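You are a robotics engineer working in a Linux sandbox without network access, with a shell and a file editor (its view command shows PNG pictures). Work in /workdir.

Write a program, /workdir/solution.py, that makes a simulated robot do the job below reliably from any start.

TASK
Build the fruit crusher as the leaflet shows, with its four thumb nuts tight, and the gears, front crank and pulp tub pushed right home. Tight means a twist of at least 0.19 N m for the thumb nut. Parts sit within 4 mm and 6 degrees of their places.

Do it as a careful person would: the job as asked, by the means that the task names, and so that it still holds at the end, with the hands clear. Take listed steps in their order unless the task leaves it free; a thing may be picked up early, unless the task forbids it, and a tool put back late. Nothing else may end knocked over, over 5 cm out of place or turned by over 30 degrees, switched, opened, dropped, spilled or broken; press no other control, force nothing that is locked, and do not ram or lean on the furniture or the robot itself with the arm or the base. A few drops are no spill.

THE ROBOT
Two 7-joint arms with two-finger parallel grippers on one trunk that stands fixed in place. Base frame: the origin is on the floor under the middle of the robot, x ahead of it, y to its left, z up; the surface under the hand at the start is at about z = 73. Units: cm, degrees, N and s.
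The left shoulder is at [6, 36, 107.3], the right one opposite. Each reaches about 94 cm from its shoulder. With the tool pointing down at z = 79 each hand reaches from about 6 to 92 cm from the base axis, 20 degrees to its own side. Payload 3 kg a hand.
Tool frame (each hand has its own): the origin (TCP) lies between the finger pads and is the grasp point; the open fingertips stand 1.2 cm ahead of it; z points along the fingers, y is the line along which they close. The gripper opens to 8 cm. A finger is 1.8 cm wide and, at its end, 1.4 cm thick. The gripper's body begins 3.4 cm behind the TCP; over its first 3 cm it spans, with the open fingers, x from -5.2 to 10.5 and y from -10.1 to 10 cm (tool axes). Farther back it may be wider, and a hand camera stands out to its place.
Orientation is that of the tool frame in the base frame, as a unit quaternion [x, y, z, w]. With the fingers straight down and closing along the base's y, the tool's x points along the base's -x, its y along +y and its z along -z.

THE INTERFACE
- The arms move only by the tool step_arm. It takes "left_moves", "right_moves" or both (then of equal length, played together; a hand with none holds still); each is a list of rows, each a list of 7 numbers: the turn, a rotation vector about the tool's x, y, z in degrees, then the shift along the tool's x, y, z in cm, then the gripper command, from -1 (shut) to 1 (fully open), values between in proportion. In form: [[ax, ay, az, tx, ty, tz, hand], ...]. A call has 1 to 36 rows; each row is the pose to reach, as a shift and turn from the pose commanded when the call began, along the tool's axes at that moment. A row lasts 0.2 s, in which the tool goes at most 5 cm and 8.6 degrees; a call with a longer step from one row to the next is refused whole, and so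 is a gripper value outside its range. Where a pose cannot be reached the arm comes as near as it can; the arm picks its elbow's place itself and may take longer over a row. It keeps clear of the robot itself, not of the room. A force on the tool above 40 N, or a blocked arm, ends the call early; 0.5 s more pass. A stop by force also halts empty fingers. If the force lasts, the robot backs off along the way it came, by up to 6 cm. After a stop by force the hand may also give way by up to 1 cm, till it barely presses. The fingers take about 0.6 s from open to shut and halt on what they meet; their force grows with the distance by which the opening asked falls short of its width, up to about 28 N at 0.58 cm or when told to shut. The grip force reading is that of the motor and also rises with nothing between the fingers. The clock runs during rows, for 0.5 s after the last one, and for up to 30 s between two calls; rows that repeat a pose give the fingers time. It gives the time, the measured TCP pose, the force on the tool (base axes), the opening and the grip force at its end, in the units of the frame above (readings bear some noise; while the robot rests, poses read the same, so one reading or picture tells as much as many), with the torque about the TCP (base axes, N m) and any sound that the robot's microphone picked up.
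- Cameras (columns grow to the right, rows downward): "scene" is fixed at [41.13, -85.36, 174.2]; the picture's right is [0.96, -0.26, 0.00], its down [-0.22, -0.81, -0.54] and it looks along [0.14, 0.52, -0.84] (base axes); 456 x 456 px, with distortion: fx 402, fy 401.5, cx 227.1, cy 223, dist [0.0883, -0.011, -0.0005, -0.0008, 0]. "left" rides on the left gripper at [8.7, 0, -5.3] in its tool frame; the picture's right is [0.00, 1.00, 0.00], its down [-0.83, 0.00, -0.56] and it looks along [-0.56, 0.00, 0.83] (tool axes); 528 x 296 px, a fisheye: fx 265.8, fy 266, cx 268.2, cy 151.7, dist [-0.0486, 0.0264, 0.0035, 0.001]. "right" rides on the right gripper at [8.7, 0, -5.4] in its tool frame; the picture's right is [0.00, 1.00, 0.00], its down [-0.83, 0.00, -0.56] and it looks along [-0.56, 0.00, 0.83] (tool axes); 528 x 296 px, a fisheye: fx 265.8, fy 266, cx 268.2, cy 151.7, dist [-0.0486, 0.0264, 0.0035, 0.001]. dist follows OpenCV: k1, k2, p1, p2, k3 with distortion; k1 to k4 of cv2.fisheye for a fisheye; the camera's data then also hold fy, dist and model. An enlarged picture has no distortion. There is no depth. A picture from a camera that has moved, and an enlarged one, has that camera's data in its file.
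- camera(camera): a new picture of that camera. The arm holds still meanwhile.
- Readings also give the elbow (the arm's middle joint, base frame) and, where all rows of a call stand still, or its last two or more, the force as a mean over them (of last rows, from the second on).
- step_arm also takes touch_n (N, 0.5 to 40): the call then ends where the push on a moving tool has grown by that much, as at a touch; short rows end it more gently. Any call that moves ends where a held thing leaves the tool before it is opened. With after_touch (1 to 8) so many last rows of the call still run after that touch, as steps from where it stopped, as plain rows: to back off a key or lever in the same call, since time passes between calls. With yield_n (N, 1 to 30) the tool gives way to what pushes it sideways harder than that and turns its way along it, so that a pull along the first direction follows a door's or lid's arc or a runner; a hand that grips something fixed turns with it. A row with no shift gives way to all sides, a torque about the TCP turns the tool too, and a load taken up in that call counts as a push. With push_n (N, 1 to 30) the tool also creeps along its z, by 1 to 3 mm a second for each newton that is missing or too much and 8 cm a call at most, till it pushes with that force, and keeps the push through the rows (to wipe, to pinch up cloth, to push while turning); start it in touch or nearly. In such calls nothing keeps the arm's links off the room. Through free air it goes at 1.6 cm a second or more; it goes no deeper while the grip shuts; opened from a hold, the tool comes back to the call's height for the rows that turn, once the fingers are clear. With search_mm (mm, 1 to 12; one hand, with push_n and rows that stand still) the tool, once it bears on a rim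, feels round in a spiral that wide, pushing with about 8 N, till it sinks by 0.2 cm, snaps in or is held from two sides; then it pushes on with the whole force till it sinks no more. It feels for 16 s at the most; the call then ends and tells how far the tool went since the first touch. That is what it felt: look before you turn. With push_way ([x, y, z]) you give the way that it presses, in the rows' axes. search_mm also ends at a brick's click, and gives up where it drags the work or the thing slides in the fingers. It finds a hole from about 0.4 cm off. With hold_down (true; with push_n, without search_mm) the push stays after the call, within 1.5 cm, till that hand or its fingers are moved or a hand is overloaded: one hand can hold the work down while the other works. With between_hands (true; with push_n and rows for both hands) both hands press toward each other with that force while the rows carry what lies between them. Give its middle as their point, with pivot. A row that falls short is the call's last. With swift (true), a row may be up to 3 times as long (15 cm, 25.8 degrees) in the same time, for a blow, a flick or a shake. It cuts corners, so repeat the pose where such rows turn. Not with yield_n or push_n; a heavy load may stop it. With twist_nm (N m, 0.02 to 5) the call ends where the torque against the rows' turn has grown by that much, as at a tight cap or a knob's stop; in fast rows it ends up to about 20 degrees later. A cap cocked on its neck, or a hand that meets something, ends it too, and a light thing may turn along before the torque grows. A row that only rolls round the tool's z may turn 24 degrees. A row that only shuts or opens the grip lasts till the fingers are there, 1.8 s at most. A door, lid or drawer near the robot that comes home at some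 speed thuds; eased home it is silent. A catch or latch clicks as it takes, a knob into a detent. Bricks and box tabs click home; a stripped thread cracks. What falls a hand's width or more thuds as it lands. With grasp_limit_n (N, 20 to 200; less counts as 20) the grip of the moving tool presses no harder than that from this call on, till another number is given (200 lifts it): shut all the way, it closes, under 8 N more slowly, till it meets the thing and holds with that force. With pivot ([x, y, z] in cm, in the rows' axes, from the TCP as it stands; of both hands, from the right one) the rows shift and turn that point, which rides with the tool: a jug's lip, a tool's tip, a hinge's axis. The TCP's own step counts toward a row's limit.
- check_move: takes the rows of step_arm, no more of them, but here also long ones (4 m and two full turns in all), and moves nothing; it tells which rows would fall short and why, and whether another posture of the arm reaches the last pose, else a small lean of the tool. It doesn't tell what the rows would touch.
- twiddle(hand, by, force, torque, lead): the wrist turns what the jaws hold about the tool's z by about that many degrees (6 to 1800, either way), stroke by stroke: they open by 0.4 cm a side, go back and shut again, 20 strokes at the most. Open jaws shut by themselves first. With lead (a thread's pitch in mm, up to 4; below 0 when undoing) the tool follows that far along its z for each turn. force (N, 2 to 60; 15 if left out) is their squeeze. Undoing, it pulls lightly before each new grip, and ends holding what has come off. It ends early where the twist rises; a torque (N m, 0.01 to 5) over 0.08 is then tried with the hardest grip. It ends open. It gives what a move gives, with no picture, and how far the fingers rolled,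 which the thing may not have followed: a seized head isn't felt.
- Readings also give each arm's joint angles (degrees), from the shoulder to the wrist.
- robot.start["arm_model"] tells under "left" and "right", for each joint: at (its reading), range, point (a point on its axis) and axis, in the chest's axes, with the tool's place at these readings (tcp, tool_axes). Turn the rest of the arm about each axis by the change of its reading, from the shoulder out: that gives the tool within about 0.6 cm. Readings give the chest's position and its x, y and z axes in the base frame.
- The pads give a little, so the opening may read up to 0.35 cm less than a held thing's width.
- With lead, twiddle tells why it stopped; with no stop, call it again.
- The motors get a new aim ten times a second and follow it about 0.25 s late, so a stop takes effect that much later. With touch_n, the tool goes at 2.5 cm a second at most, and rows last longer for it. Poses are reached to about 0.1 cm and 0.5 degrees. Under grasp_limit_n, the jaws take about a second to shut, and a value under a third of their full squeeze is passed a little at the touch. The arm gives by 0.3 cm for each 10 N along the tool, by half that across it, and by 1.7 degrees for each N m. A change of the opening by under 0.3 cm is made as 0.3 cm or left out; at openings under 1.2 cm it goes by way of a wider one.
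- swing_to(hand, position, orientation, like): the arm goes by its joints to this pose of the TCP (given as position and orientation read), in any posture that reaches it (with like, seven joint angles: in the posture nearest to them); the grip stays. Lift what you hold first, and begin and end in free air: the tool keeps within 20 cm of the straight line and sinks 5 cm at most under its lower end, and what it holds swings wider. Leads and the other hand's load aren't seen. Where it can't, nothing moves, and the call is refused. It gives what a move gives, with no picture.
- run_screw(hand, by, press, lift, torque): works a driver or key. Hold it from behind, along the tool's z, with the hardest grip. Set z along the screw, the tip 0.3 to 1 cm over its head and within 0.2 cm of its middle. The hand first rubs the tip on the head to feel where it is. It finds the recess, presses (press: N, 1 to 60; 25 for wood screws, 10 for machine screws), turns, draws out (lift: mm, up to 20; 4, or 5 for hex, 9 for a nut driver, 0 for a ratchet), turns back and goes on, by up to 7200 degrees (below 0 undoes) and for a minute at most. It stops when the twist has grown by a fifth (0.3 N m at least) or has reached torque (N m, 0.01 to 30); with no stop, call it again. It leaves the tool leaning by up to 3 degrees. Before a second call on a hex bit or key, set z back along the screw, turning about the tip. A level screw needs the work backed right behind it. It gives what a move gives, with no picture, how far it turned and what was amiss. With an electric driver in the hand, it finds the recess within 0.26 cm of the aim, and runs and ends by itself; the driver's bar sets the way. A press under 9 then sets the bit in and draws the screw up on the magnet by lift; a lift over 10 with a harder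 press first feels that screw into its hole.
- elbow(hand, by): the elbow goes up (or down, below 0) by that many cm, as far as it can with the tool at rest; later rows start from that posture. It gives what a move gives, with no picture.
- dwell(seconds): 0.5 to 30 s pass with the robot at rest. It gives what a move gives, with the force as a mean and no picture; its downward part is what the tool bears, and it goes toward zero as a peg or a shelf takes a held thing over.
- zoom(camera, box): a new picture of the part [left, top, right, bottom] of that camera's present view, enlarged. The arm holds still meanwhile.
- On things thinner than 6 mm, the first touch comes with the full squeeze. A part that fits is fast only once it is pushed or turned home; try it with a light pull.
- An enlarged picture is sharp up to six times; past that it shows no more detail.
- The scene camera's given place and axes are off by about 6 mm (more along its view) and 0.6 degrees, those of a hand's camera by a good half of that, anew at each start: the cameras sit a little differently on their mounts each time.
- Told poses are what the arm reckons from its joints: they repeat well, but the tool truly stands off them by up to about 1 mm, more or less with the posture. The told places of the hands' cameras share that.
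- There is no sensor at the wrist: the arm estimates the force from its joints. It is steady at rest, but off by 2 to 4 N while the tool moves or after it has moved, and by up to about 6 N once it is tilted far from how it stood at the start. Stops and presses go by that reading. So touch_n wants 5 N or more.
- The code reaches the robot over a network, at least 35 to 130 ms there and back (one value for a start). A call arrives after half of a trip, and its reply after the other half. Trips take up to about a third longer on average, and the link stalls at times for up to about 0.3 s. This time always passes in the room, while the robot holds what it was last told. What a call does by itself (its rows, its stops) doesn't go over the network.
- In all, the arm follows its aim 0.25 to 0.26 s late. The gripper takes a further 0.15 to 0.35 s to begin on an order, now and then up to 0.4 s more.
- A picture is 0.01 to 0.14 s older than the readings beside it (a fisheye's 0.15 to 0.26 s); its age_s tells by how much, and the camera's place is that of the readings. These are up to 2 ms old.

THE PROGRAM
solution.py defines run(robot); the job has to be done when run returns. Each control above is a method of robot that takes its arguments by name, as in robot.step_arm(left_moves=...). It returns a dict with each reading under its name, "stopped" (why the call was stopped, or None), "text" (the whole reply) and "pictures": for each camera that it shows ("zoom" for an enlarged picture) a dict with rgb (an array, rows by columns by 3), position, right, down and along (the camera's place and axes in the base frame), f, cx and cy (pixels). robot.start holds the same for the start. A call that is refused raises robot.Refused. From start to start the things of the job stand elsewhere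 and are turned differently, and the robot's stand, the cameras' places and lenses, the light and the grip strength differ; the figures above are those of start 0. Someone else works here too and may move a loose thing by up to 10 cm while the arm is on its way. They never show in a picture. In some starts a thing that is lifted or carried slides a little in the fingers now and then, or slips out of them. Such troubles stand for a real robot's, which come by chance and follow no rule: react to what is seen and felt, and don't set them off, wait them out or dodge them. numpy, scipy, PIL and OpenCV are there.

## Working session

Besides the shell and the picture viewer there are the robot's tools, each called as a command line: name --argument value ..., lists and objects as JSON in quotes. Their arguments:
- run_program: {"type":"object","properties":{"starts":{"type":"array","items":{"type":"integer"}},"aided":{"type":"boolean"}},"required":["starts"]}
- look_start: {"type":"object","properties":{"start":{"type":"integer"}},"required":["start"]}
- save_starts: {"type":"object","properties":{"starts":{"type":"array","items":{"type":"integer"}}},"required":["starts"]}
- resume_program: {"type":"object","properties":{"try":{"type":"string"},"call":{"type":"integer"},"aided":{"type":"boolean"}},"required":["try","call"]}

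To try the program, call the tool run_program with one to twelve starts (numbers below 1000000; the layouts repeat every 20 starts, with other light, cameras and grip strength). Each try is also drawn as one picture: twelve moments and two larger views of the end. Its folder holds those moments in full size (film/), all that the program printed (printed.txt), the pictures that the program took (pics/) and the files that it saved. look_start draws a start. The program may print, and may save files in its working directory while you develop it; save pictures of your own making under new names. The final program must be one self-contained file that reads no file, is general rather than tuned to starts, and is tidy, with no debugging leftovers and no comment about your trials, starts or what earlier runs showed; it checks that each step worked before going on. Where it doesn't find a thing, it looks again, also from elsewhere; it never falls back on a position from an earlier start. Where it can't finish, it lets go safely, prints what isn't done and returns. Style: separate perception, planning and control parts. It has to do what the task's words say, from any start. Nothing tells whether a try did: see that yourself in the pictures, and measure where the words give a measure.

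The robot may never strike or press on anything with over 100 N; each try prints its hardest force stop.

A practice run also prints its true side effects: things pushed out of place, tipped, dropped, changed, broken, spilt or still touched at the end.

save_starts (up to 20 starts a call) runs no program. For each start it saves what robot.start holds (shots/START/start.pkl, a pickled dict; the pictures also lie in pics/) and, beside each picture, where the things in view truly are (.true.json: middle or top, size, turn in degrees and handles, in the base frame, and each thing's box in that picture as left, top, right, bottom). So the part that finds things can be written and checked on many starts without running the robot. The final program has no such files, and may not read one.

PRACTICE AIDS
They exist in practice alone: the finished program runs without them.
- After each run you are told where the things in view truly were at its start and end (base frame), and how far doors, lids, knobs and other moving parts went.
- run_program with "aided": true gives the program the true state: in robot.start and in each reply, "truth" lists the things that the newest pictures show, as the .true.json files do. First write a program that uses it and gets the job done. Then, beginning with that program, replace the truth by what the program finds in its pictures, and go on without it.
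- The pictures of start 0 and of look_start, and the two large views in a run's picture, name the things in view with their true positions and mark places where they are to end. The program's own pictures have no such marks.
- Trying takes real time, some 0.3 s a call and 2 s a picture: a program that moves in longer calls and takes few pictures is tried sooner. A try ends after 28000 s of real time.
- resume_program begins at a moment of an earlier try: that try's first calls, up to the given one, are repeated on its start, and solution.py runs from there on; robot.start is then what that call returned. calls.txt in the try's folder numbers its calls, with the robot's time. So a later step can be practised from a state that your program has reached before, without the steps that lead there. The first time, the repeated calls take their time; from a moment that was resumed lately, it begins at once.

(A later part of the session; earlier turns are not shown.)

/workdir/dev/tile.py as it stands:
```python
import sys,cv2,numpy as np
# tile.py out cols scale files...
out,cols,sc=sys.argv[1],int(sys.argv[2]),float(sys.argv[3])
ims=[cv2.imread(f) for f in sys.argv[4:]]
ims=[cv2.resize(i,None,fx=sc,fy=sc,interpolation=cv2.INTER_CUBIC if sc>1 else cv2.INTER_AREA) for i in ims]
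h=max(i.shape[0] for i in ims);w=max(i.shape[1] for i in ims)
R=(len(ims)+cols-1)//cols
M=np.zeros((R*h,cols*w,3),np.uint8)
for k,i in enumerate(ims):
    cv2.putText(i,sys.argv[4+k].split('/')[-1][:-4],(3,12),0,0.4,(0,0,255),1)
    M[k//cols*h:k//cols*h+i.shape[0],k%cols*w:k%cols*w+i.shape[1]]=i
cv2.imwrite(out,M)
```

run_program --starts '[240,241,242,243,244,245,246,247]' --aided true

```text
start 240: the program ran to its end; ended at 4517 s after 2038 calls; force stops 1, the hardest at 40 N; side effects: none; picture: runs/046_start240/film.png
truly, at the start (base frame, cm): bearing block middle [42.2, 27.6, 74.3], turned 67.0 degrees; bearing block middle [51.3, 22.9, 74.3], turned -176.0 degrees; bearing block middle [47.3, -6.3, 74.3], turned 145.0 degrees; bearing block middle [74.0, -0.1, 74.3], turned 179.0 degrees; fluted roller middle [58.4, -55.6, 76.6], turned -1.0 degrees; gear middle [45.8, -59.0, 77.1], turned 3.0 degrees; keeper bar middle [35.3, 8.6, 73.5], turned -177.0 degrees; fluted roller middle [66.8, -55.7, 76.6], turned 179.0 degrees; gear middle [46.1, -64.4, 77.1], turned 3.0 degrees; keeper bar middle [42.0, -20.6, 73.5], turned -21.0 degrees; crank middle [46.1, -41.5, 74.1], turned 20.0 degrees; hopper middle [75.1, 26.7, 76.9], turned 54.0 degrees; pulp tub middle [61.3, -0.1, 75.5], turned -124.0 degrees; thumb nut middle [40.5, 19.7, 74.6], turned -157.0 degrees; thumb nut middle [46.3, 17.7, 74.6], turned -70.0 degrees; thumb nut middle [42.2, 7.2, 74.6], turned -112.0 degrees
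truly, at the end (base frame, cm): bearing block middle [57.4, -25.6, 84.2], turned 90.0 degrees; bearing block middle [62.6, -25.6, 84.2], turned 90.0 degrees; bearing block middle [62.6, -14.4, 84.2], turned -90.0 degrees; bearing block middle [57.4, -14.4, 84.2], turned 90.0 degrees; fluted roller middle [57.4, -21.6, 84.5], turned 180.0 degrees; gear middle [46.7, -61.0, 76.3], turned 70.0 degrees; keeper bar middle [60.0, -14.4, 86.0], turned -90.0 degrees; fluted roller middle [62.7, -21.8, 84.5], turned 0.0 degrees; gear middle [57.4, -27.6, 84.5], turned 0.0 degrees; keeper bar middle [60.1, -25.6, 86.0], turned 90.0 degrees; crank middle [57.3, -32.2, 81.0], turned 176.0 degrees; hopper middle [60.0, -20.1, 91.4], turned 90.0 degrees; pulp tub middle [58.4, -20.0, 77.1], turned -90.0 degrees; thumb nut middle [68.5, -14.4, 88.1], turned 171.0 degrees; thumb nut middle [68.5, -25.6, 88.1], turned -71.0 degrees; thumb nut middle [51.5, -25.6, 88.1], turned 106.0 degrees
rear left bearing block: own drop
front left bearing block: own drop
rear right bearing block: own drop
front right bearing block: the block is not where it was
left keeper bar: own drop
rear left thumb nut: own drop
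rear right thumb nut: own drop
rear gear: own drop
rear gear: no gear can be found
rear gear: no gear can be found
rear gear: no gear can be found
rear gear: no gear can be found
SKIPPED rear gear
front gear: the gear is not where it was
front gear: own drop
BUILT

start 241: the program ran to its end; ended at 4586 s after 2148 calls; force stops 0; side effects: gr thumb nut on the floor; picture: runs/046_start241/film.png
truly, at the start (base frame, cm): bearing block middle [48.2, 6.6, 74.3], turned -52.0 degrees; bearing block middle [57.3, 5.5, 74.3], turned -2.0 degrees; bearing block middle [40.0, -7.6, 74.3], turned 64.0 degrees; bearing block middle [51.2, 17.3, 74.3], turned 144.0 degrees; fluted roller middle [60.7, -46.7, 76.6], turned -10.0 degrees; gear middle [46.7, -55.8, 77.1], turned -15.0 degrees; keeper bar middle [45.2, -28.9, 73.5], turned 107.0 degrees; fluted roller middle [69.0, -48.2, 76.6], turned 170.0 degrees; gear middle [45.4, -61.0, 77.1], turned -15.0 degrees; keeper bar middle [37.8, -43.9, 73.5], turned 178.0 degrees; crank middle [49.7, -46.1, 74.1], turned 8.0 degrees; hopper middle [68.3, 26.2, 76.9], turned -127.0 degrees; pulp tub middle [72.2, 4.6, 75.5], turned -98.0 degrees; thumb nut middle [48.6, 25.8, 74.6], turned 144.0 degrees; thumb nut middle [54.7, 26.6, 74.6], turned -101.0 degrees; thumb nut middle [42.5, 14.6, 74.6], turned 112.0 degrees
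truly, at the end (base frame, cm): bearing block middle [57.4, -20.6, 84.2], turned -90.0 degrees; bearing block middle [57.4, -9.4, 84.2], turned -90.0 degrees; bearing block middle [62.6, -20.6, 84.2], turned 90.0 degrees; bearing block middle [62.6, -9.4, 84.2], turned 90.0 degrees; fluted roller middle [62.6, -16.6, 84.5], turned 0.0 degrees; gear middle [62.6, -22.6, 84.5], turned 0.0 degrees; keeper bar middle [60.1, -9.5, 86.0], turned 90.0 degrees; fluted roller middle [57.4, -16.6, 84.5], turned 180.0 degrees; gear middle [57.4, -22.5, 84.5], turned 0.0 degrees; keeper bar middle [60.1, -20.6, 86.0], turned 90.0 degrees; crank middle [57.5, -27.2, 81.0], turned 0.0 degrees; hopper middle [60.0, -15.1, 91.4], turned -90.0 degrees; pulp tub middle [58.4, -15.0, 77.1], turned -90.0 degrees; thumb nut middle [68.5, -9.4, 88.1], turned 125.0 degrees; thumb nut middle [68.5, -20.6, 88.1], turned -120.0 degrees; thumb nut middle [51.5, -9.4, 88.1], turned 89.0 degrees
rear left bearing block: the jaws missed the block
front left bearing block: own drop
rear right bearing block: own drop
front right bearing block: own drop
rear right thumb nut: own drop
front right thumb nut: own drop
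front right thumb nut: the nut is not where it was
front right thumb nut: no nut can be found
front right thumb nut: no nut can be brought to its place
front right thumb nut: no nut can be found
SKIPPED front right thumb nut
front gear: own drop
BUILT

start 242: the program ran to its end; ended at 4415 s after 1952 calls; force stops 1, the hardest at 49 N; side effects: gr hopper was dropped, not set down; gr crank was dropped, not set down; gr pulp tub was dropped, not set down; gr bearing was dropped, not set down; picture: runs/046_start242/film.png
truly, at the start (base frame, cm): bearing block middle [36.8, 22.3, 74.3], turned 168.0 degrees; bearing block middle [33.6, 31.0, 74.3], turned 153.0 degrees; bearing block middle [32.6, 14.0, 74.3], turned 113.0 degrees; bearing block middle [46.3, 2.4, 74.3], turned 129.0 degrees; fluted roller middle [44.3, -34.2, 76.6], turned -10.0 degrees; gear middle [42.1, -51.2, 77.1], turned -10.0 degrees; keeper bar middle [24.5, -9.2, 73.5], turned -175.0 degrees; fluted roller middle [52.6, -35.6, 76.6], turned 170.0 degrees; gear middle [41.2, -56.5, 77.1], turned -10.0 degrees; keeper bar middle [29.7, -10.2, 73.5], turned -7.0 degrees; crank middle [31.6, -39.3, 74.1], turned 15.0 degrees; hopper middle [49.3, 38.4, 76.9], turned -178.0 degrees; pulp tub middle [54.6, 11.4, 75.5], turned -91.0 degrees; thumb nut middle [25.3, 28.9, 74.6], turned 177.0 degrees; thumb nut middle [26.2, 22.3, 74.6], turned 86.0 degrees; thumb nut middle [35.9, 5.8, 74.6], turned -10.0 degrees
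truly, at the end (base frame, cm): 
front left bearing block: own drop
front right bearing block: own drop
rear left thumb nut: own drop
front left thumb nut: own drop
front left thumb nut: the nut is not tight on its bar
crank: own drop
hopper: own drop
pulp tub: own drop
pulp tub: no tub can be found
pulp tub: no tub can be found
pulp tub: no tub can be brought to its place
pulp tub: no tub can be found
GAVE UP at 18 pulp tub

start 243: the program ran to its end; ended at 6659 s after 3442 calls; force stops 0; side effects: gr thumb nut on the floor; picture: runs/046_start243/film.png
truly, at the start (base frame, cm): bearing block middle [59.2, 22.9, 74.3], turned 67.0 degrees; bearing block middle [36.6, 13.3, 74.3], turned -50.0 degrees; bearing block middle [77.5, 17.6, 74.3], turned 11.0 degrees; bearing block middle [59.5, 2.5, 74.3], turned -143.0 degrees; fluted roller middle [56.1, -39.7, 76.6], turned 1.0 degrees; gear middle [42.6, -43.2, 77.1], turned -15.0 degrees; keeper bar middle [39.9, -4.4, 73.5], turned -17.0 degrees; fluted roller middle [64.5, -39.6, 76.6], turned -179.0 degrees; gear middle [41.2, -48.4, 77.1], turned -15.0 degrees; keeper bar middle [44.1, -24.0, 73.5], turned -108.0 degrees; crank middle [42.5, -33.9, 74.1], turned 8.0 degrees; hopper middle [75.2, 34.6, 76.9], turned 13.0 degrees; pulp tub middle [64.4, 10.9, 75.5], turned -87.0 degrees; thumb nut middle [52.2, 29.4, 74.6], turned 1.0 degrees; thumb nut middle [43.4, 26.7, 74.6], turned -14.0 degrees; thumb nut middle [48.2, 17.7, 74.6], turned -114.0 degrees
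truly, at the end (base frame, cm): bearing block middle [62.6, -4.4, 84.2], turned 90.0 degrees; bearing block middle [62.6, -15.6, 84.2], turned 91.0 degrees; bearing block middle [57.4, -4.4, 84.2], turned -90.0 degrees; bearing block middle [57.4, -15.7, 84.2], turned 90.0 degrees; fluted roller middle [57.4, -11.6, 84.5], turned 180.0 degrees; gear middle [62.6, -17.6, 84.5], turned 0.0 degrees; keeper bar middle [60.1, -4.4, 86.0], turned -90.0 degrees; fluted roller middle [62.7, -11.6, 84.5], turned 0.0 degrees; gear middle [54.6, -31.4, 75.8], turned 24.0 degrees; keeper bar middle [60.0, -15.6, 86.0], turned -90.0 degrees; crank middle [57.3, -21.9, 81.0], turned 178.0 degrees; hopper middle [76.2, 18.1, 78.4], turned 31.0 degrees; pulp tub middle [58.4, -10.0, 77.1], turned -90.0 degrees; thumb nut middle [68.5, -15.6, 88.1], turned 174.0 degrees; thumb nut middle [68.5, -4.4, 88.1], turned -8.0 degrees; thumb nut middle [51.5, -4.4, 88.1], turned -118.0 degrees
front left bearing block: own drop
left keeper bar: own drop
rear left thumb nut: own drop
rear right thumb nut: own drop
front right thumb nut: no nut can be brought to its place
front right thumb nut: no nut can be brought to its place
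front right thumb nut: own drop
front right thumb nut: something is in the hand's way
front right thumb nut: something is in the hand's way
SKIPPED front right thumb nut
rear gear: own drop
front gear: own drop
front gear: no gear can be found
front gear: the gear's hole can't be made out
front gear: no gear can be found
front gear: the gear's hole can't be made out
SKIPPED front gear
hopper: own drop
hopper: no hopper can be found
hopper: no hopper can be found
hopper: no hopper can be found
hopper: no hopper can be found
SKIPPED hopper
BUILT

start 244: the program ran to its end; ended at 1437 s after 665 calls; force stops 0; side effects: none; picture: runs/046_start244/film.png
truly, at the start (base frame, cm): bearing block middle [37.3, 7.4, 74.3], turned 177.0 degrees; bearing block middle [56.3, 18.0, 74.3], turned 141.0 degrees; bearing block middle [49.8, 18.3, 74.3], turned -130.0 degrees; bearing block middle [55.3, 4.9, 74.3], turned -123.0 degrees; fluted roller middle [58.3, -49.8, 76.6], turned 10.0 degrees; gear middle [47.3, -52.3, 77.1], turned -1.0 degrees; keeper bar middle [41.2, -12.1, 73.5], turned 23.0 degrees; fluted roller middle [66.6, -48.4, 76.6], turned -170.0 degrees; gear middle [47.2, -57.7, 77.1], turned -1.0 degrees; keeper bar middle [50.2, -30.2, 73.5], turned 78.0 degrees; crank middle [42.9, -40.1, 74.1], turned 0.0 degrees; hopper middle [55.1, 33.0, 76.9], turned -111.0 degrees; pulp tub middle [69.5, 4.6, 75.5], turned -104.0 degrees; thumb nut middle [41.6, 23.0, 74.6], turned -38.0 degrees; thumb nut middle [44.7, 18.2, 74.6], turned -88.0 degrees; thumb nut middle [39.9, 12.7, 74.6], turned 161.0 degrees
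truly, at the end (base frame, cm): bearing block middle [0.5, 18.3, 5.8], turned -141.0 degrees; bearing block middle [62.6, -9.4, 84.2], turned 90.0 degrees; bearing block middle [57.4, -9.4, 84.2], turned -90.0 degrees; bearing block middle [62.6, -20.6, 84.2], turned -90.0 degrees; fluted roller middle [58.3, -49.8, 76.6], turned 10.0 degrees; gear middle [47.3, -52.3, 77.1], turned -1.0 degrees; keeper bar middle [41.2, -12.1, 73.5], turned 23.0 degrees; fluted roller middle [66.6, -48.4, 76.6], turned -170.0 degrees; gear middle [47.2, -57.7, 77.1], turned -1.0 degrees; keeper bar middle [50.2, -30.2, 73.5], turned 78.0 degrees; crank middle [42.9, -40.1, 74.1], turned 0.0 degrees; hopper middle [55.1, 33.0, 76.9], turned -111.0 degrees; pulp tub middle [69.5, 4.6, 75.5], turned -104.0 degrees; thumb nut middle [41.6, 23.0, 74.6], turned -38.0 degrees; thumb nut middle [44.7, 18.2, 74.6], turned -88.0 degrees; thumb nut middle [39.9, 12.7, 74.6], turned 161.0 degrees
rear left bearing block: own drop
front left bearing block: own drop
front right bearing block: no block can be brought to its place
front right bearing block: no block can be brought to its place
front right bearing block: no block can be brought to its place
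front right bearing block: no block can be brought to its place
front right bearing block: no block can be brought to its place
GAVE UP at 4 front right bearing block

start 245: the program ran to its end; ended at 4067 s after 1884 calls; force stops 0; side effects: none; picture: runs/046_start245/film.png
truly, at the start (base frame, cm): bearing block middle [56.1, 17.1, 74.3], turned -124.0 degrees; bearing block middle [46.8, 22.7, 74.3], turned 125.0 degrees; bearing block middle [40.3, -16.4, 74.3], turned 150.0 degrees; bearing block middle [43.2, 7.4, 74.3], turned 9.0 degrees; fluted roller middle [55.4, -51.7, 76.6], turned 13.0 degrees; gear middle [37.0, -51.0, 77.1], turned -6.0 degrees; keeper bar middle [34.3, -16.2, 73.5], turned -6.0 degrees; fluted roller middle [63.5, -49.9, 76.6], turned -167.0 degrees; gear middle [36.5, -56.4, 77.1], turned -6.0 degrees; keeper bar middle [50.4, -30.6, 73.5], turned -96.0 degrees; crank middle [41.1, -40.8, 74.1], turned 10.0 degrees; hopper middle [63.4, 33.3, 76.9], turned -79.0 degrees; pulp tub middle [61.3, 2.4, 75.5], turned -91.0 degrees; thumb nut middle [43.5, 15.8, 74.6], turned -78.0 degrees; thumb nut middle [39.7, 21.2, 74.6], turned 17.0 degrees; thumb nut middle [38.6, 15.3, 74.6], turned -92.0 degrees
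truly, at the end (base frame, cm): bearing block middle [52.4, -20.6, 84.2], turned 90.0 degrees; bearing block middle [57.6, -9.4, 84.2], turned 90.0 degrees; bearing block middle [57.6, -20.6, 84.2], turned -90.0 degrees; bearing block middle [52.4, -9.4, 84.2], turned 90.0 degrees; fluted roller middle [52.4, -16.6, 84.5], turned 0.0 degrees; gear middle [57.7, -22.6, 84.5], turned -180.0 degrees; keeper bar middle [55.1, -9.4, 86.0], turned 90.0 degrees; fluted roller middle [57.7, -16.6, 84.5], turned -180.0 degrees; gear middle [52.4, -22.6, 84.5], turned 0.0 degrees; keeper bar middle [55.0, -20.6, 86.0], turned -90.0 degrees; crank middle [52.5, -27.2, 81.0], turned 2.0 degrees; hopper middle [67.1, 17.3, 76.9], turned 97.0 degrees; pulp tub middle [53.4, -15.1, 77.1], turned -90.0 degrees; thumb nut middle [63.5, -9.4, 88.1], turned -99.0 degrees; thumb nut middle [63.5, -20.6, 88.1], turned -108.0 degrees; thumb nut middle [46.5, -20.6, 88.1], turned 152.0 degrees
front left bearing block: the block is not where it was
rear right bearing block: own drop
front right bearing block: own drop
right keeper bar: own drop
rear left thumb nut: the part slipped out of the fingers
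front left thumb nut: own drop
front left thumb nut: the nut sits askew in the fingers
crank: own drop
crank: the part slipped out of the fingers
hopper: own drop
hopper: no hopper can be found
hopper: no hopper can be found
hopper: no hopper can be found
hopper: no hopper can be found
SKIPPED hopper
pulp tub: own drop
pulp tub: something is in the hand's way
pulp tub: something is in the hand's way
BUILT

start 246: the program ran to its end; ended at 3360 s after 1560 calls; force stops 0; side effects: none; picture: runs/046_start246/film.png
truly, at the start (base frame, cm): bearing block middle [58.7, 13.2, 74.3], turned 118.0 degrees; bearing block middle [56.9, -0.2, 74.3], turned -1.0 degrees; bearing block middle [54.2, 6.5, 74.3], turned 158.0 degrees; bearing block middle [52.6, 34.9, 74.3], turned -97.0 degrees; fluted roller middle [63.3, -45.4, 76.6], turned 2.0 degrees; gear middle [52.7, -53.3, 77.1], turned 5.0 degrees; keeper bar middle [42.1, -19.0, 73.5], turned 2.0 degrees; fluted roller middle [71.7, -45.2, 76.6], turned -178.0 degrees; gear middle [53.2, -58.7, 77.1], turned 5.0 degrees; keeper bar middle [47.4, -16.3, 73.5], turned -4.0 degrees; crank middle [50.6, -33.7, 74.1], turned 9.0 degrees; hopper middle [78.9, 26.2, 76.9], turned -167.0 degrees; pulp tub middle [73.3, 6.8, 75.5], turned -176.0 degrees; thumb nut middle [59.4, 20.5, 74.6], turned 10.0 degrees; thumb nut middle [46.7, 23.4, 74.6], turned -65.0 degrees; thumb nut middle [48.8, 11.0, 74.6], turned -63.0 degrees
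truly, at the end (base frame, cm): bearing block middle [62.3, -9.4, 84.2], turned 90.0 degrees; bearing block middle [62.3, -20.6, 84.2], turned 90.0 degrees; bearing block middle [67.6, -20.6, 84.2], turned 90.0 degrees; bearing block middle [67.6, -9.4, 84.2], turned -90.0 degrees; fluted roller middle [62.4, -16.6, 84.5], turned 0.0 degrees; gear middle [67.7, -22.6, 84.5], turned -180.0 degrees; keeper bar middle [65.0, -9.4, 86.0], turned 90.0 degrees; fluted roller middle [67.7, -16.6, 84.5], turned -180.0 degrees; gear middle [62.4, -22.6, 84.5], turned 0.0 degrees; keeper bar middle [65.0, -20.6, 86.0], turned 90.0 degrees; crank middle [62.4, -27.2, 81.0], turned 4.0 degrees; hopper middle [82.8, 15.8, 76.9], turned -162.0 degrees; pulp tub middle [70.1, 4.2, 75.5], turned -164.0 degrees; thumb nut middle [56.5, -9.4, 88.1], turned 5.0 degrees; thumb nut middle [73.5, -9.4, 88.1], turned -81.0 degrees; thumb nut middle [73.5, -20.6, 88.1], turned -64.0 degrees
rear left bearing block: own drop
front right bearing block: the jaws missed the block
crank: own drop
hopper: own drop
hopper: no hopper can be found
hopper: no hopper can be found
hopper: no hopper can be found
hopper: no hopper can be found
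SKIPPED hopper
pulp tub: the tub is not where it was
pulp tub: something is in the hand's way
pulp tub: something is in the hand's way
pulp tub: something is in the hand's way
pulp tub: something is in the hand's way
GAVE UP at 18 pulp tub

start 247: the program ran to its end; ended at 2640 s after 1051 calls; force stops 0; side effects: none; picture: runs/046_start247/film.png
truly, at the start (base frame, cm): bearing block middle [46.4, 28.6, 74.3], turned 60.0 degrees; bearing block middle [35.9, 35.9, 74.3], turned 144.0 degrees; bearing block middle [34.2, -3.1, 74.3], turned -7.0 degrees; bearing block middle [67.7, 7.8, 74.3], turned 34.0 degrees; fluted roller middle [49.5, -44.2, 76.6], turned 5.0 degrees; gear middle [37.6, -44.7, 77.1], turned 8.0 degrees; keeper bar middle [27.7, -11.4, 73.5], turned 16.0 degrees; fluted roller middle [57.8, -43.6, 76.6], turned -175.0 degrees; gear middle [38.3, -50.1, 77.1], turned 8.0 degrees; keeper bar middle [54.3, -26.4, 73.5], turned -101.0 degrees; crank middle [35.6, -30.7, 74.1], turned -3.0 degrees; hopper middle [67.3, 29.6, 76.9], turned 157.0 degrees; pulp tub middle [47.3, 10.1, 75.5], turned -112.0 degrees; thumb nut middle [42.3, 37.5, 74.6], turned -79.0 degrees; thumb nut middle [36.2, 22.9, 74.6], turned -84.0 degrees; thumb nut middle [31.4, 21.9, 74.6], turned 78.0 degrees
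truly, at the end (base frame, cm): bearing block middle [47.4, -4.4, 84.2], turned 90.0 degrees; bearing block middle [52.6, -4.4, 84.2], turned 90.0 degrees; bearing block middle [47.4, -15.6, 84.2], turned -90.0 degrees; bearing block middle [52.6, -15.6, 84.2], turned 90.0 degrees; fluted roller middle [47.4, -11.6, 84.5], turned 180.0 degrees; gear middle [52.5, -17.6, 84.5], turned 0.0 degrees; keeper bar middle [50.1, -4.4, 86.0], turned 90.0 degrees; fluted roller middle [52.5, -11.6, 84.5], turned 0.0 degrees; gear middle [47.4, -17.6, 84.6], turned 180.0 degrees; keeper bar middle [50.0, -15.6, 86.0], turned -90.0 degrees; crank middle [47.2, -22.2, 81.1], turned -166.0 degrees; hopper middle [50.1, -10.0, 91.4], turned 90.0 degrees; pulp tub middle [48.4, -10.1, 77.1], turned -90.0 degrees; thumb nut middle [41.5, -15.6, 88.1], turned 92.0 degrees; thumb nut middle [58.5, -4.4, 88.1], turned -96.0 degrees; thumb nut middle [58.5, -15.6, 88.1], turned 13.0 degrees
right keeper bar: own drop
rear left thumb nut: own drop
front left thumb nut: own drop
front right thumb nut: own drop
front gear: own drop
hopper: own drop
pulp tub: own drop
BUILT
```

```bash
cd /workdir; ls runs/046_start245/film; python3 dev/tile.py /tmp/t.png 3 1.0 $(for s in 240 242 243 245 246 244; do ls runs/046_start$s/film/* | grep -v end | tail -1; done); grep -aE 'OWN DROP|likenesses|make out|SETBACK' runs/046_start245/log.txt | sed -n '/OWN DROP hopper/,$p' | cut -c1-220 | head -14;  grep -aE 'OWN DROP|likenesses|make out|SETBACK' runs/046_start246/log.txt | sed -n '/OWN DROP hopper/,$p' | cut -c1-220 | head -14
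```

```text
00_0s.png
01_48s.png
02_161s.png
03_266s.png
04_552s.png
05_842s.png
06_1230s.png
07_1678s.png
08_2339s.png
09_2880s.png
10_3730s.png
11_4067s.png
[948 2625s] OWN DROP hopper [ 58.18  24.7  100.66]
[948 2625s] SETBACK hopper own drop
[953 2632s] likenesses hopper [([66.6, 16.5, 73.0], 0.36), ([68.5, 13.4, 74.6], 0.35), ([67.4, 12.9, 73.0], 0.32), ([67.8, 16.9, 74.6], 0.27)]
[962 2643s] likenesses hopper [([68.7, 13.7, 73.0], 0.22), ([64.3, 19.0, 74.7], 0.21)]
[962 2643s] make out hopper []
[971 2655s] likenesses hopper [([64.5, 18.8, 74.6], 0.27), ([68.8, 13.6, 73.0], 0.25), ([65.6, 12.8, 74.6], 0.23)]
[971 2657s] make out hopper [([64.9, 19.0, 73.5], [0.0, 0.06, 1.0], 0.23), ([64.9, 19.0, 73.5], [0.0, -0.06, 1.0], 0.22)]
[974 2663s] likenesses hopper [([65.5, 16.3, 72.9], 0.3), ([67.8, 16.2, 73.1], 0.3), ([65.2, 16.2, 74.5], 0.29), ([67.1, 16.0, 74.7], 0.28)]
[977 2668s] likenesses hopper [([67.3, 17.1, 73.0], 0.34), ([68.8, 13.7, 73.1], 0.31), ([67.5, 17.3, 74.5], 0.29), ([68.6, 14.3, 74.5], 0.24)]
[980 2672s] likenesses hopper [([65.6, 12.7, 74.5], 0.39), ([65.9, 12.8, 73.0], 0.38), ([68.4, 13.3, 74.4], 0.34), ([65.4, 15.8, 73.2], 0.33)]
[989 2684s] likenesses hopper [([66.7, 12.7, 72.9], 0.3), ([64.3, 18.8, 74.6], 0.26), ([68.7, 13.7, 73.0], 0.25), ([68.8, 13.4, 74.7], 0.23)]
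[989 2686s] make out hopper [([65.0, 18.6, 73.1], [-0.0, -0.0, 1.0], 0.25), ([68.8, 13.6, 73.1], [-0.0, -0.0, 1.0], 0.25), ([68.8, 13.6, 73.1], [0.0, 0.0, 1.0], 0.25), ([66.6, 12.7, 73.1], [-0.01, 0.0, 1.0], 0.25)]
[992 2693s] likenesses hopper [([65.7, 14.6, 74.6], 0.37), ([66.1, 13.2, 73.0], 0.34), ([66.2, 11.9, 74.5], 0.33), ([65.8, 14.9, 73.2], 0.31)]
[995 2698s] likenesses hopper [([65.5, 19.2, 72.9], 0.44), ([66.8, 12.8, 72.9], 0.34), ([62.1, -2.2, 74.5], 0.29), ([65.7, 12.4, 74.7], 0.26)]
[679 2087s] OWN DROP hopper [ 72.19  12.55 100.25]
[679 2087s] SETBACK hopper own drop
[684 2093s] likenesses hopper [([74.3, 3.5, 74.5], 0.35), ([74.0, 7.1, 74.5], 0.29), ([68.6, 2.7, 73.0], 0.27), ([74.6, 3.1, 72.9], 0.24)]
[693 2104s] likenesses hopper [([74.9, 5.9, 74.5], 0.3), ([75.1, 5.4, 72.9], 0.28), ([74.9, 2.5, 73.0], 0.28), ([67.4, 5.3, 74.5], 0.28)]
[693 2108s] make out hopper [([74.9, 2.6, 72.0], [-0.01, -0.01, 1.0], 0.21), ([74.5, 2.9, 72.7], [0.05, -0.01, 1.0], 0.2), ([75.9, 5.2, 71.4], [-0.03, -0.0, 1.0], 0.19), ([75.1, 5.4, 72.8], [-0.0, 0.02, 1.0], 0.17)]
[702 2120s] likenesses hopper [([75.1, 5.7, 73.1], 0.28), ([74.9, 2.9, 73.0], 0.27), ([74.8, 6.5, 74.6], 0.27), ([74.2, 3.2, 74.6], 0.22)]
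[702 2125s] make out hopper [([75.4, 5.7, 73.0], [-0.04, -0.11, 0.99], 0.2), ([75.5, 5.6, 72.7], [0.04, 0.09, 1.0], 0.2), ([74.6, 2.8, 72.6], [-0.0, 0.01, 1.0], 0.2), ([74.3, 3.4, 73.3], [0.03, 0.0, 1.0], 0.19)]
[711 2137s] likenesses hopper [([67.5, 4.8, 72.9], 0.21)]
[711 2137s] make out hopper []
[711 2138s] likenesses tub [([72.4, 3.5, 73.0], 0.77), ([72.1, 3.8, 74.4], 0.58), ([72.4, 3.8, 72.9], 0.54), ([71.7, 4.6, 74.6], 0.45)]
[720 2150s] likenesses tub [([72.4, 3.5, 73.0], 0.81), ([72.4, 3.9, 73.0], 0.55), ([72.1, 4.2, 74.3], 0.49), ([72.2, 3.5, 74.3], 0.49)]
[720 2153s] make out tub [([72.4, 3.5, 73.0], [0.0, 0.0, 1.0], 0.8), ([72.4, 3.5, 73.0], [0.0, 0.0, 1.0], 0.8), ([72.4, 3.5, 73.0], [0.0, 0.0, 1.0], 0.8), ([72.4, 3.8, 73.0], [0.01, 0.0, 1.0], 0.56)]
[724 2160s] likenesses hopper []
[728 2167s] likenesses hopper [([70.5, 2.0, 72.9], 0.32), ([69.5, 5.4, 74.5], 0.32), ([69.4, 4.8, 72.9], 0.31), ([71.0, 2.6, 74.6], 0.28)]
```

View /tmp/t.png

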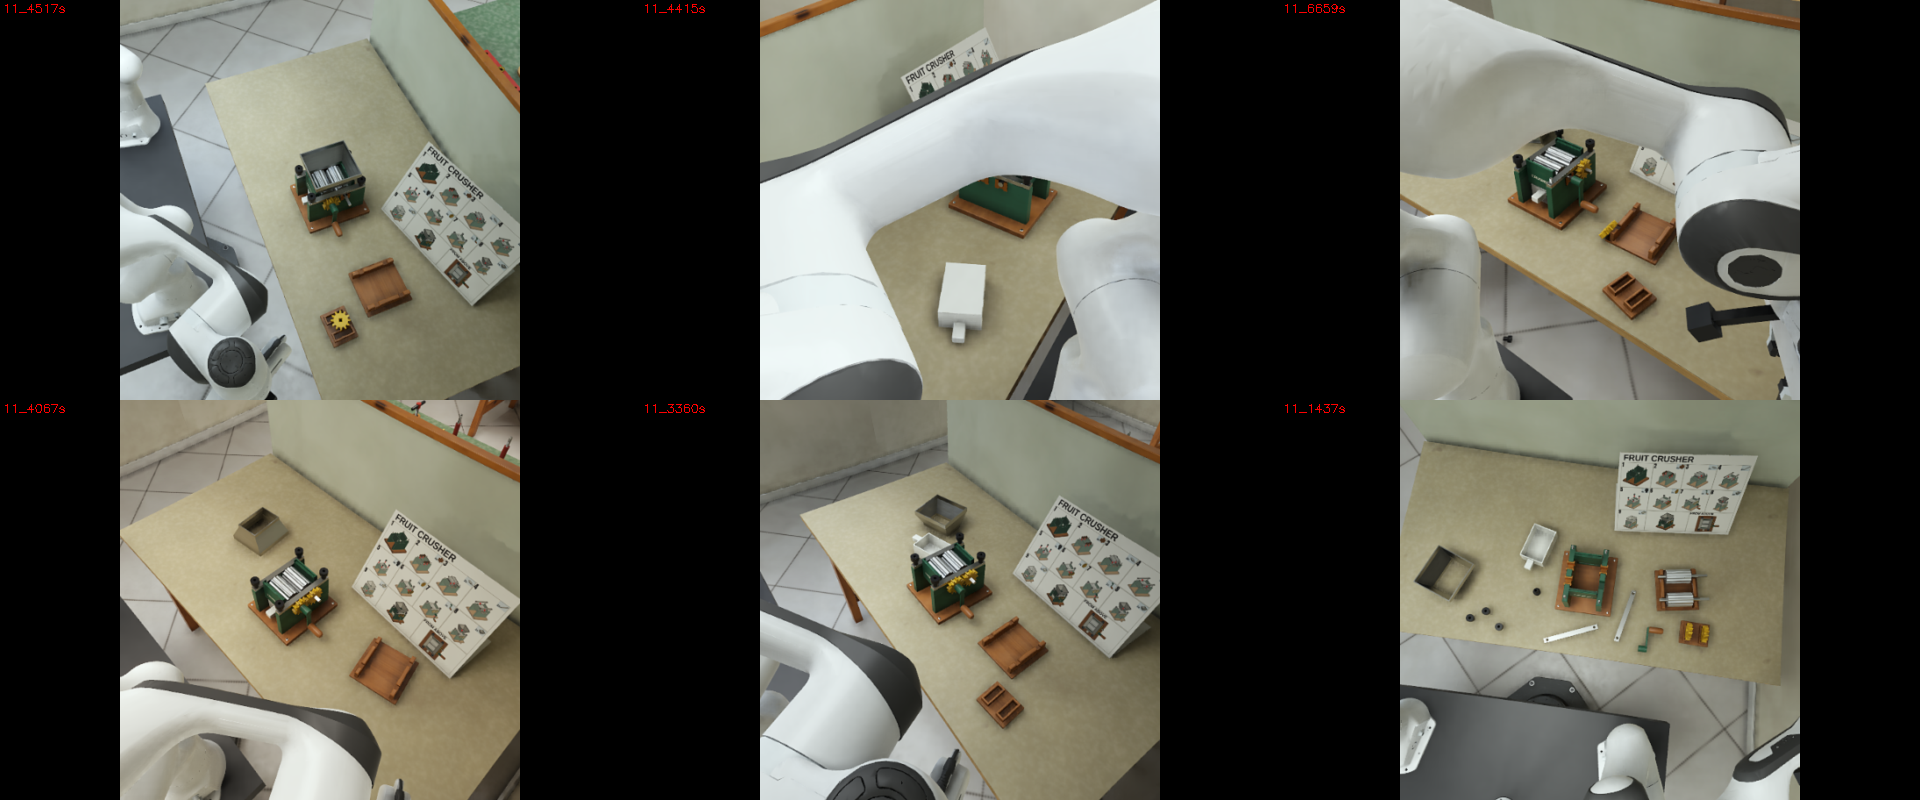

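```bash
cd /workdir && f() { grep -aE 'OWN DROP|make out|SETBACK|action|=====|heard|locate.* 0\.[0-4][0-9]*$' runs/046_start$1/log.txt | sed -n "/===== $2 /,/===== $3 /p" | cut -c1-190 | head -$4; echo; }; f 244 1 5 32; f 241 11 13 34
```

```text
[80 212s] ===== 1 rear left bearing block
[80 212s] action Move right block [56.24 17.95 74.16] 0.092 direct
[95 248s]     T heard: thud
[95 248s] OWN DROP block [59.66  9.05 93.48]
[95 248s] SETBACK rear left bearing block own drop
[110 279s] make out block [([56.0, 16.1, 74.3], [-0.0, 0.0, 1.0], 0.84), ([56.0, 16.1, 74.3], [0.0, -0.0, 1.0], 0.84), ([56.0, 16.1, 74.3], [0.0, -0.0, 1.0], 0.84), ([56.0, 16.1, 74.3], [-0.
[110 280s] action Move right block [56.   16.13 74.33] -0.088 direct
[134 328s] ===== 2 front left bearing block
[134 329s] action Move right block [37.34  7.43 74.3 ] 0.569 direct
[146 349s]     T heard: thud, thud
[146 349s] OWN DROP block [47.3   0.86 93.11]
[146 349s] SETBACK front left bearing block own drop
[151 356s] locate nut [ 0.35  0.05  0.   -0.    0.   -0.01] 0.037
[160 379s] make out block [([50.4, -23.7, 74.8], [-0.95, 0.24, 0.18], 0.29), ([50.4, -23.5, 75.4], [-1.0, -0.01, 0.06], 0.27), ([50.3, -23.6, 75.5], [-1.0, 0.05, -0.0], 0.26), ([50.4, -23.2,
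[170 396s] make out block []
[181 410s] make out block []
[191 434s] make out nut [([54.6, 2.4, 74.6], [0.0, -0.01, -1.0], 0.75), ([54.6, 2.4, 74.6], [-0.01, 0.01, -1.0], 0.74), ([54.6, 2.4, 74.6], [0.0, -0.01, -1.0], 0.74), ([54.6, 2.4, 74.6], [-0
[218 529s] make out block [([50.4, -6.2, 75.6], [-0.99, -0.05, 0.13], 0.34), ([50.6, -6.3, 73.8], [-0.04, 1.0, -0.0], 0.34), ([50.5, -6.2, 75.4], [-1.0, 0.05, -0.06], 0.31), ([50.5, -6.8, 74
[227 549s] make out block [([45.9, -40.2, 75.8], [-1.0, -0.04, -0.03], 0.22), ([45.0, -39.7, 76.0], [-0.94, -0.34, -0.01], 0.19), ([44.4, -40.2, 74.9], [-1.0, -0.01, -0.0], 0.17), ([45.1, -4
[239 589s] make out block [([44.6, -58.0, 76.1], [-1.0, -0.08, 0.03], 0.43), ([45.3, -52.2, 75.8], [-1.0, -0.01, -0.01], 0.42), ([45.1, -52.4, 75.5], [0.08, 0.99, 0.13], 0.41), ([45.4, -52.3
[248 615s] make out block [([57.5, -54.5, 74.2], [-0.04, 1.0, -0.07], 0.51), ([57.5, -54.4, 73.9], [0.04, 1.0, -0.0], 0.49), ([57.0, -53.5, 76.0], [-0.99, -0.05, -0.15], 0.49), ([57.6, -54.2
[248 623s] action Move right block [49.81 18.43 74.27] 2.746 DETOUR
[266 664s] action Move right block [47.91 11.08 74.25] -0.063 direct
[290 710s] ===== 3 rear right bearing block
[290 716s] action Move left block [55.3   5.   74.32] 4.285 DETOUR
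[311 756s] action Move right block [47.95  6.99 74.27] 0.507 direct
[338 811s] ===== 4 front right bearing block
[338 831s] SETBACK front right bearing block no block can be brought to its place
[351 871s] make out block [([49.0, -58.2, 74.6], [-0.08, -0.18, 0.98], 0.4), ([49.0, -58.2, 74.6], [0.08, 0.19, 0.98], 0.4), ([49.7, -58.3, 74.3], [0.02, 1.0, -0.05], 0.38), ([50.2, -52.2, 7
[360 891s] make out block [([68.3, -51.3, 75.3], [-0.99, 0.08, -0.1], 0.66), ([68.4, -51.4, 75.1], [-0.99, 0.02, 0.1], 0.65), ([68.5, -49.8, 74.9], [-0.25, -0.19, -0.95], 0.43), ([68.7, -51.
[369 914s] make out block [([57.5, -53.2, 74.0], [-0.15, 0.97, 0.19], 0.49), ([57.0, -53.3, 75.5], [-1.0, -0.05, 0.08], 0.41), ([57.6, -52.8, 75.2], [-0.02, 1.0, -0.04], 0.39), ([57.7, -53.0
[385 955s] make out block [([68.8, -51.3, 75.4], [-0.0, 0.05, -1.0], 0.39), ([68.8, -51.3, 75.4], [0.0, -0.07, -1.0], 0.38), ([68.7, -51.9, 74.5], [0.13, 0.13, -0.98], 0.32), ([68.7, -51.9, 

[508 1382s] ===== 11 rear right thumb nut
[508 1383s] action Move right nut [42.52 -0.57 74.55] 0.465 direct
[519 1397s] OWN DROP nut [42.46 -0.54 87.27]
[519 1397s] SETBACK rear right thumb nut own drop
[533 1420s] make out nut [([38.5, 4.7, 74.6], [0.0, 0.0, -1.0], 0.75), ([38.5, 4.7, 74.6], [-0.0, -0.0, -1.0], 0.74), ([38.5, 4.7, 74.6], [-0.0, -0.01, -1.0], 0.74), ([38.5, 4.7, 74.6], [0.0
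[533 1420s] action Move right nut [54.75 26.59 74.53] 1.283 direct
[566 1634s] ===== 12 front right thumb nut
[566 1636s] action Move right nut [38.5   4.69 74.62] 4.684 DETOUR
[578 1655s]     T heard: thud, thud
[578 1655s] OWN DROP nut [35.05 18.76 85.15]
[578 1655s] SETBACK front right thumb nut own drop
[579 1656s]     T heard: thud
[592 1678s] make out nut [([20.0, -0.6, 75.8], [-0.28, 0.96, 0.09], 0.24), ([17.7, 2.7, 73.9], [-0.01, 0.0, 1.0], 0.22), ([20.0, -0.2, 74.4], [0.01, -0.21, 0.98], 0.22), ([18.4, -1.0, 77.0],
[601 1696s] make out nut [([19.2, 3.5, 73.7], [0.06, 0.98, 0.2], 0.31), ([20.3, 4.5, 75.6], [0.2, 0.87, 0.44], 0.26), ([19.2, 4.0, 73.7], [-0.03, 1.0, -0.08], 0.26), ([21.7, 2.4, 74.5], [-0.
[611 1713s] make out nut [([23.2, 1.9, 75.2], [0.09, 0.96, 0.25], 0.25), ([24.9, 1.7, 77.0], [-0.03, 0.14, 0.99], 0.25), ([24.9, 1.7, 77.0], [0.03, -0.13, 0.99], 0.23), ([23.6, 3.7, 76.8], [
[625 1740s] make out nut [([24.6, 7.8, 75.3], [0.03, 0.91, 0.41], 0.22), ([27.5, 9.8, 75.8], [-0.04, 0.98, 0.2], 0.21), ([25.7, 8.5, 74.1], [-0.12, 0.95, 0.28], 0.2), ([25.0, 7.8, 75.9], [-0
[636 1760s] make out nut [([25.6, 3.2, 74.6], [-0.01, 0.95, 0.32], 0.21), ([25.9, 3.5, 75.9], [0.0, 0.97, 0.25], 0.21), ([25.3, 3.1, 76.3], [0.02, -0.0, -1.0], 0.2), ([25.4, 3.1, 76.7], [-0.
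[651 1792s] make out nut [([69.8, -21.1, 74.7], [-0.11, 0.92, 0.38], 0.39), ([69.7, -21.7, 74.6], [0.14, 0.97, 0.21], 0.29)]
[660 1806s] make out nut [([26.4, -20.7, 72.6], [0.1, -0.13, 0.99], 0.49), ([26.4, -20.7, 72.6], [-0.1, 0.14, 0.99], 0.47), ([27.3, -20.7, 76.1], [0.1, -0.02, 0.99], 0.31), ([27.1, -20.4, 74
[660 1818s] action Move left nut [ 26.36 -20.74  72.63] 1.314 DETOUR
[666 1836s] locate nut [-0.56  0.34 -0.06  0.18 -0.28 -3.65] 0.097
[666 1836s] SETBACK front right thumb nut the nut is not where it was
[682 1860s] make out nut []
[691 1875s] make out nut [([19.3, -9.9, 75.0], [0.11, 0.99, 0.12], 0.18), ([19.5, -9.7, 74.8], [-0.1, 0.99, 0.06], 0.17), ([19.5, -9.9, 76.0], [0.0, 0.97, 0.24], 0.15), ([19.4, -10.1, 74.0],
[695 1884s] make out nut []
[707 1901s] make out nut []
[716 1914s] make out nut [([20.3, -14.5, 76.5], [-0.08, 0.99, 0.12], 0.14), ([19.9, -14.0, 76.8], [0.02, 0.08, 1.0], 0.13), ([19.9, -14.0, 76.8], [0.01, -0.06, 1.0], 0.12), ([18.9, -15.0, 74
[730 1938s] make out nut [([23.7, -15.0, 74.2], [-0.0, 0.97, 0.23], 0.17), ([23.8, -14.8, 73.8], [0.2, 0.98, -0.08], 0.15), ([24.2, -14.9, 76.6], [-0.1, -0.0, 0.99], 0.15), ([24.3, -14.8, 75
[739 1955s] make out nut [([23.3, -12.4, 75.7], [0.15, 0.99, 0.03], 0.21), ([23.5, -12.3, 74.3], [-0.05, 1.0, 0.02], 0.2), ([23.2, -12.3, 76.4], [0.04, 0.99, 0.16], 0.17), ([23.2, -12.3, 75.
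[748 1972s] make out nut [([25.1, -5.8, 75.4], [-0.28, 0.96, 0.07], 0.22), ([24.6, -4.6, 76.9], [-0.05, 0.97, 0.23], 0.16), ([25.4, -5.8, 74.1], [0.01, 0.97, 0.24], 0.14), ([24.8, -5.9, 74.3
[760 1989s] make out nut []
[772 2006s] make out nut [([65.7, 30.7, 74.3], [-0.0, 0.97, 0.23], 0.2), ([65.8, 30.1, 75.8], [-0.01, 0.97, 0.23], 0.18), ([65.4, 30.8, 74.1], [-0.08, 0.97, 0.21], 0.15), ([65.8, 30.1, 75.5]
[781 2016s] make out nut []
[790 2027s] make out nut [([69.0, 7.9, 75.9], [0.0, 0.98, 0.21], 0.19), ([69.3, 8.2, 75.1], [0.02, 1.0, -0.0], 0.19), ([67.0, 7.9, 75.9], [0.0, 0.99, 0.16], 0.18), ([67.7, 8.0, 75.4], [0.14,
```

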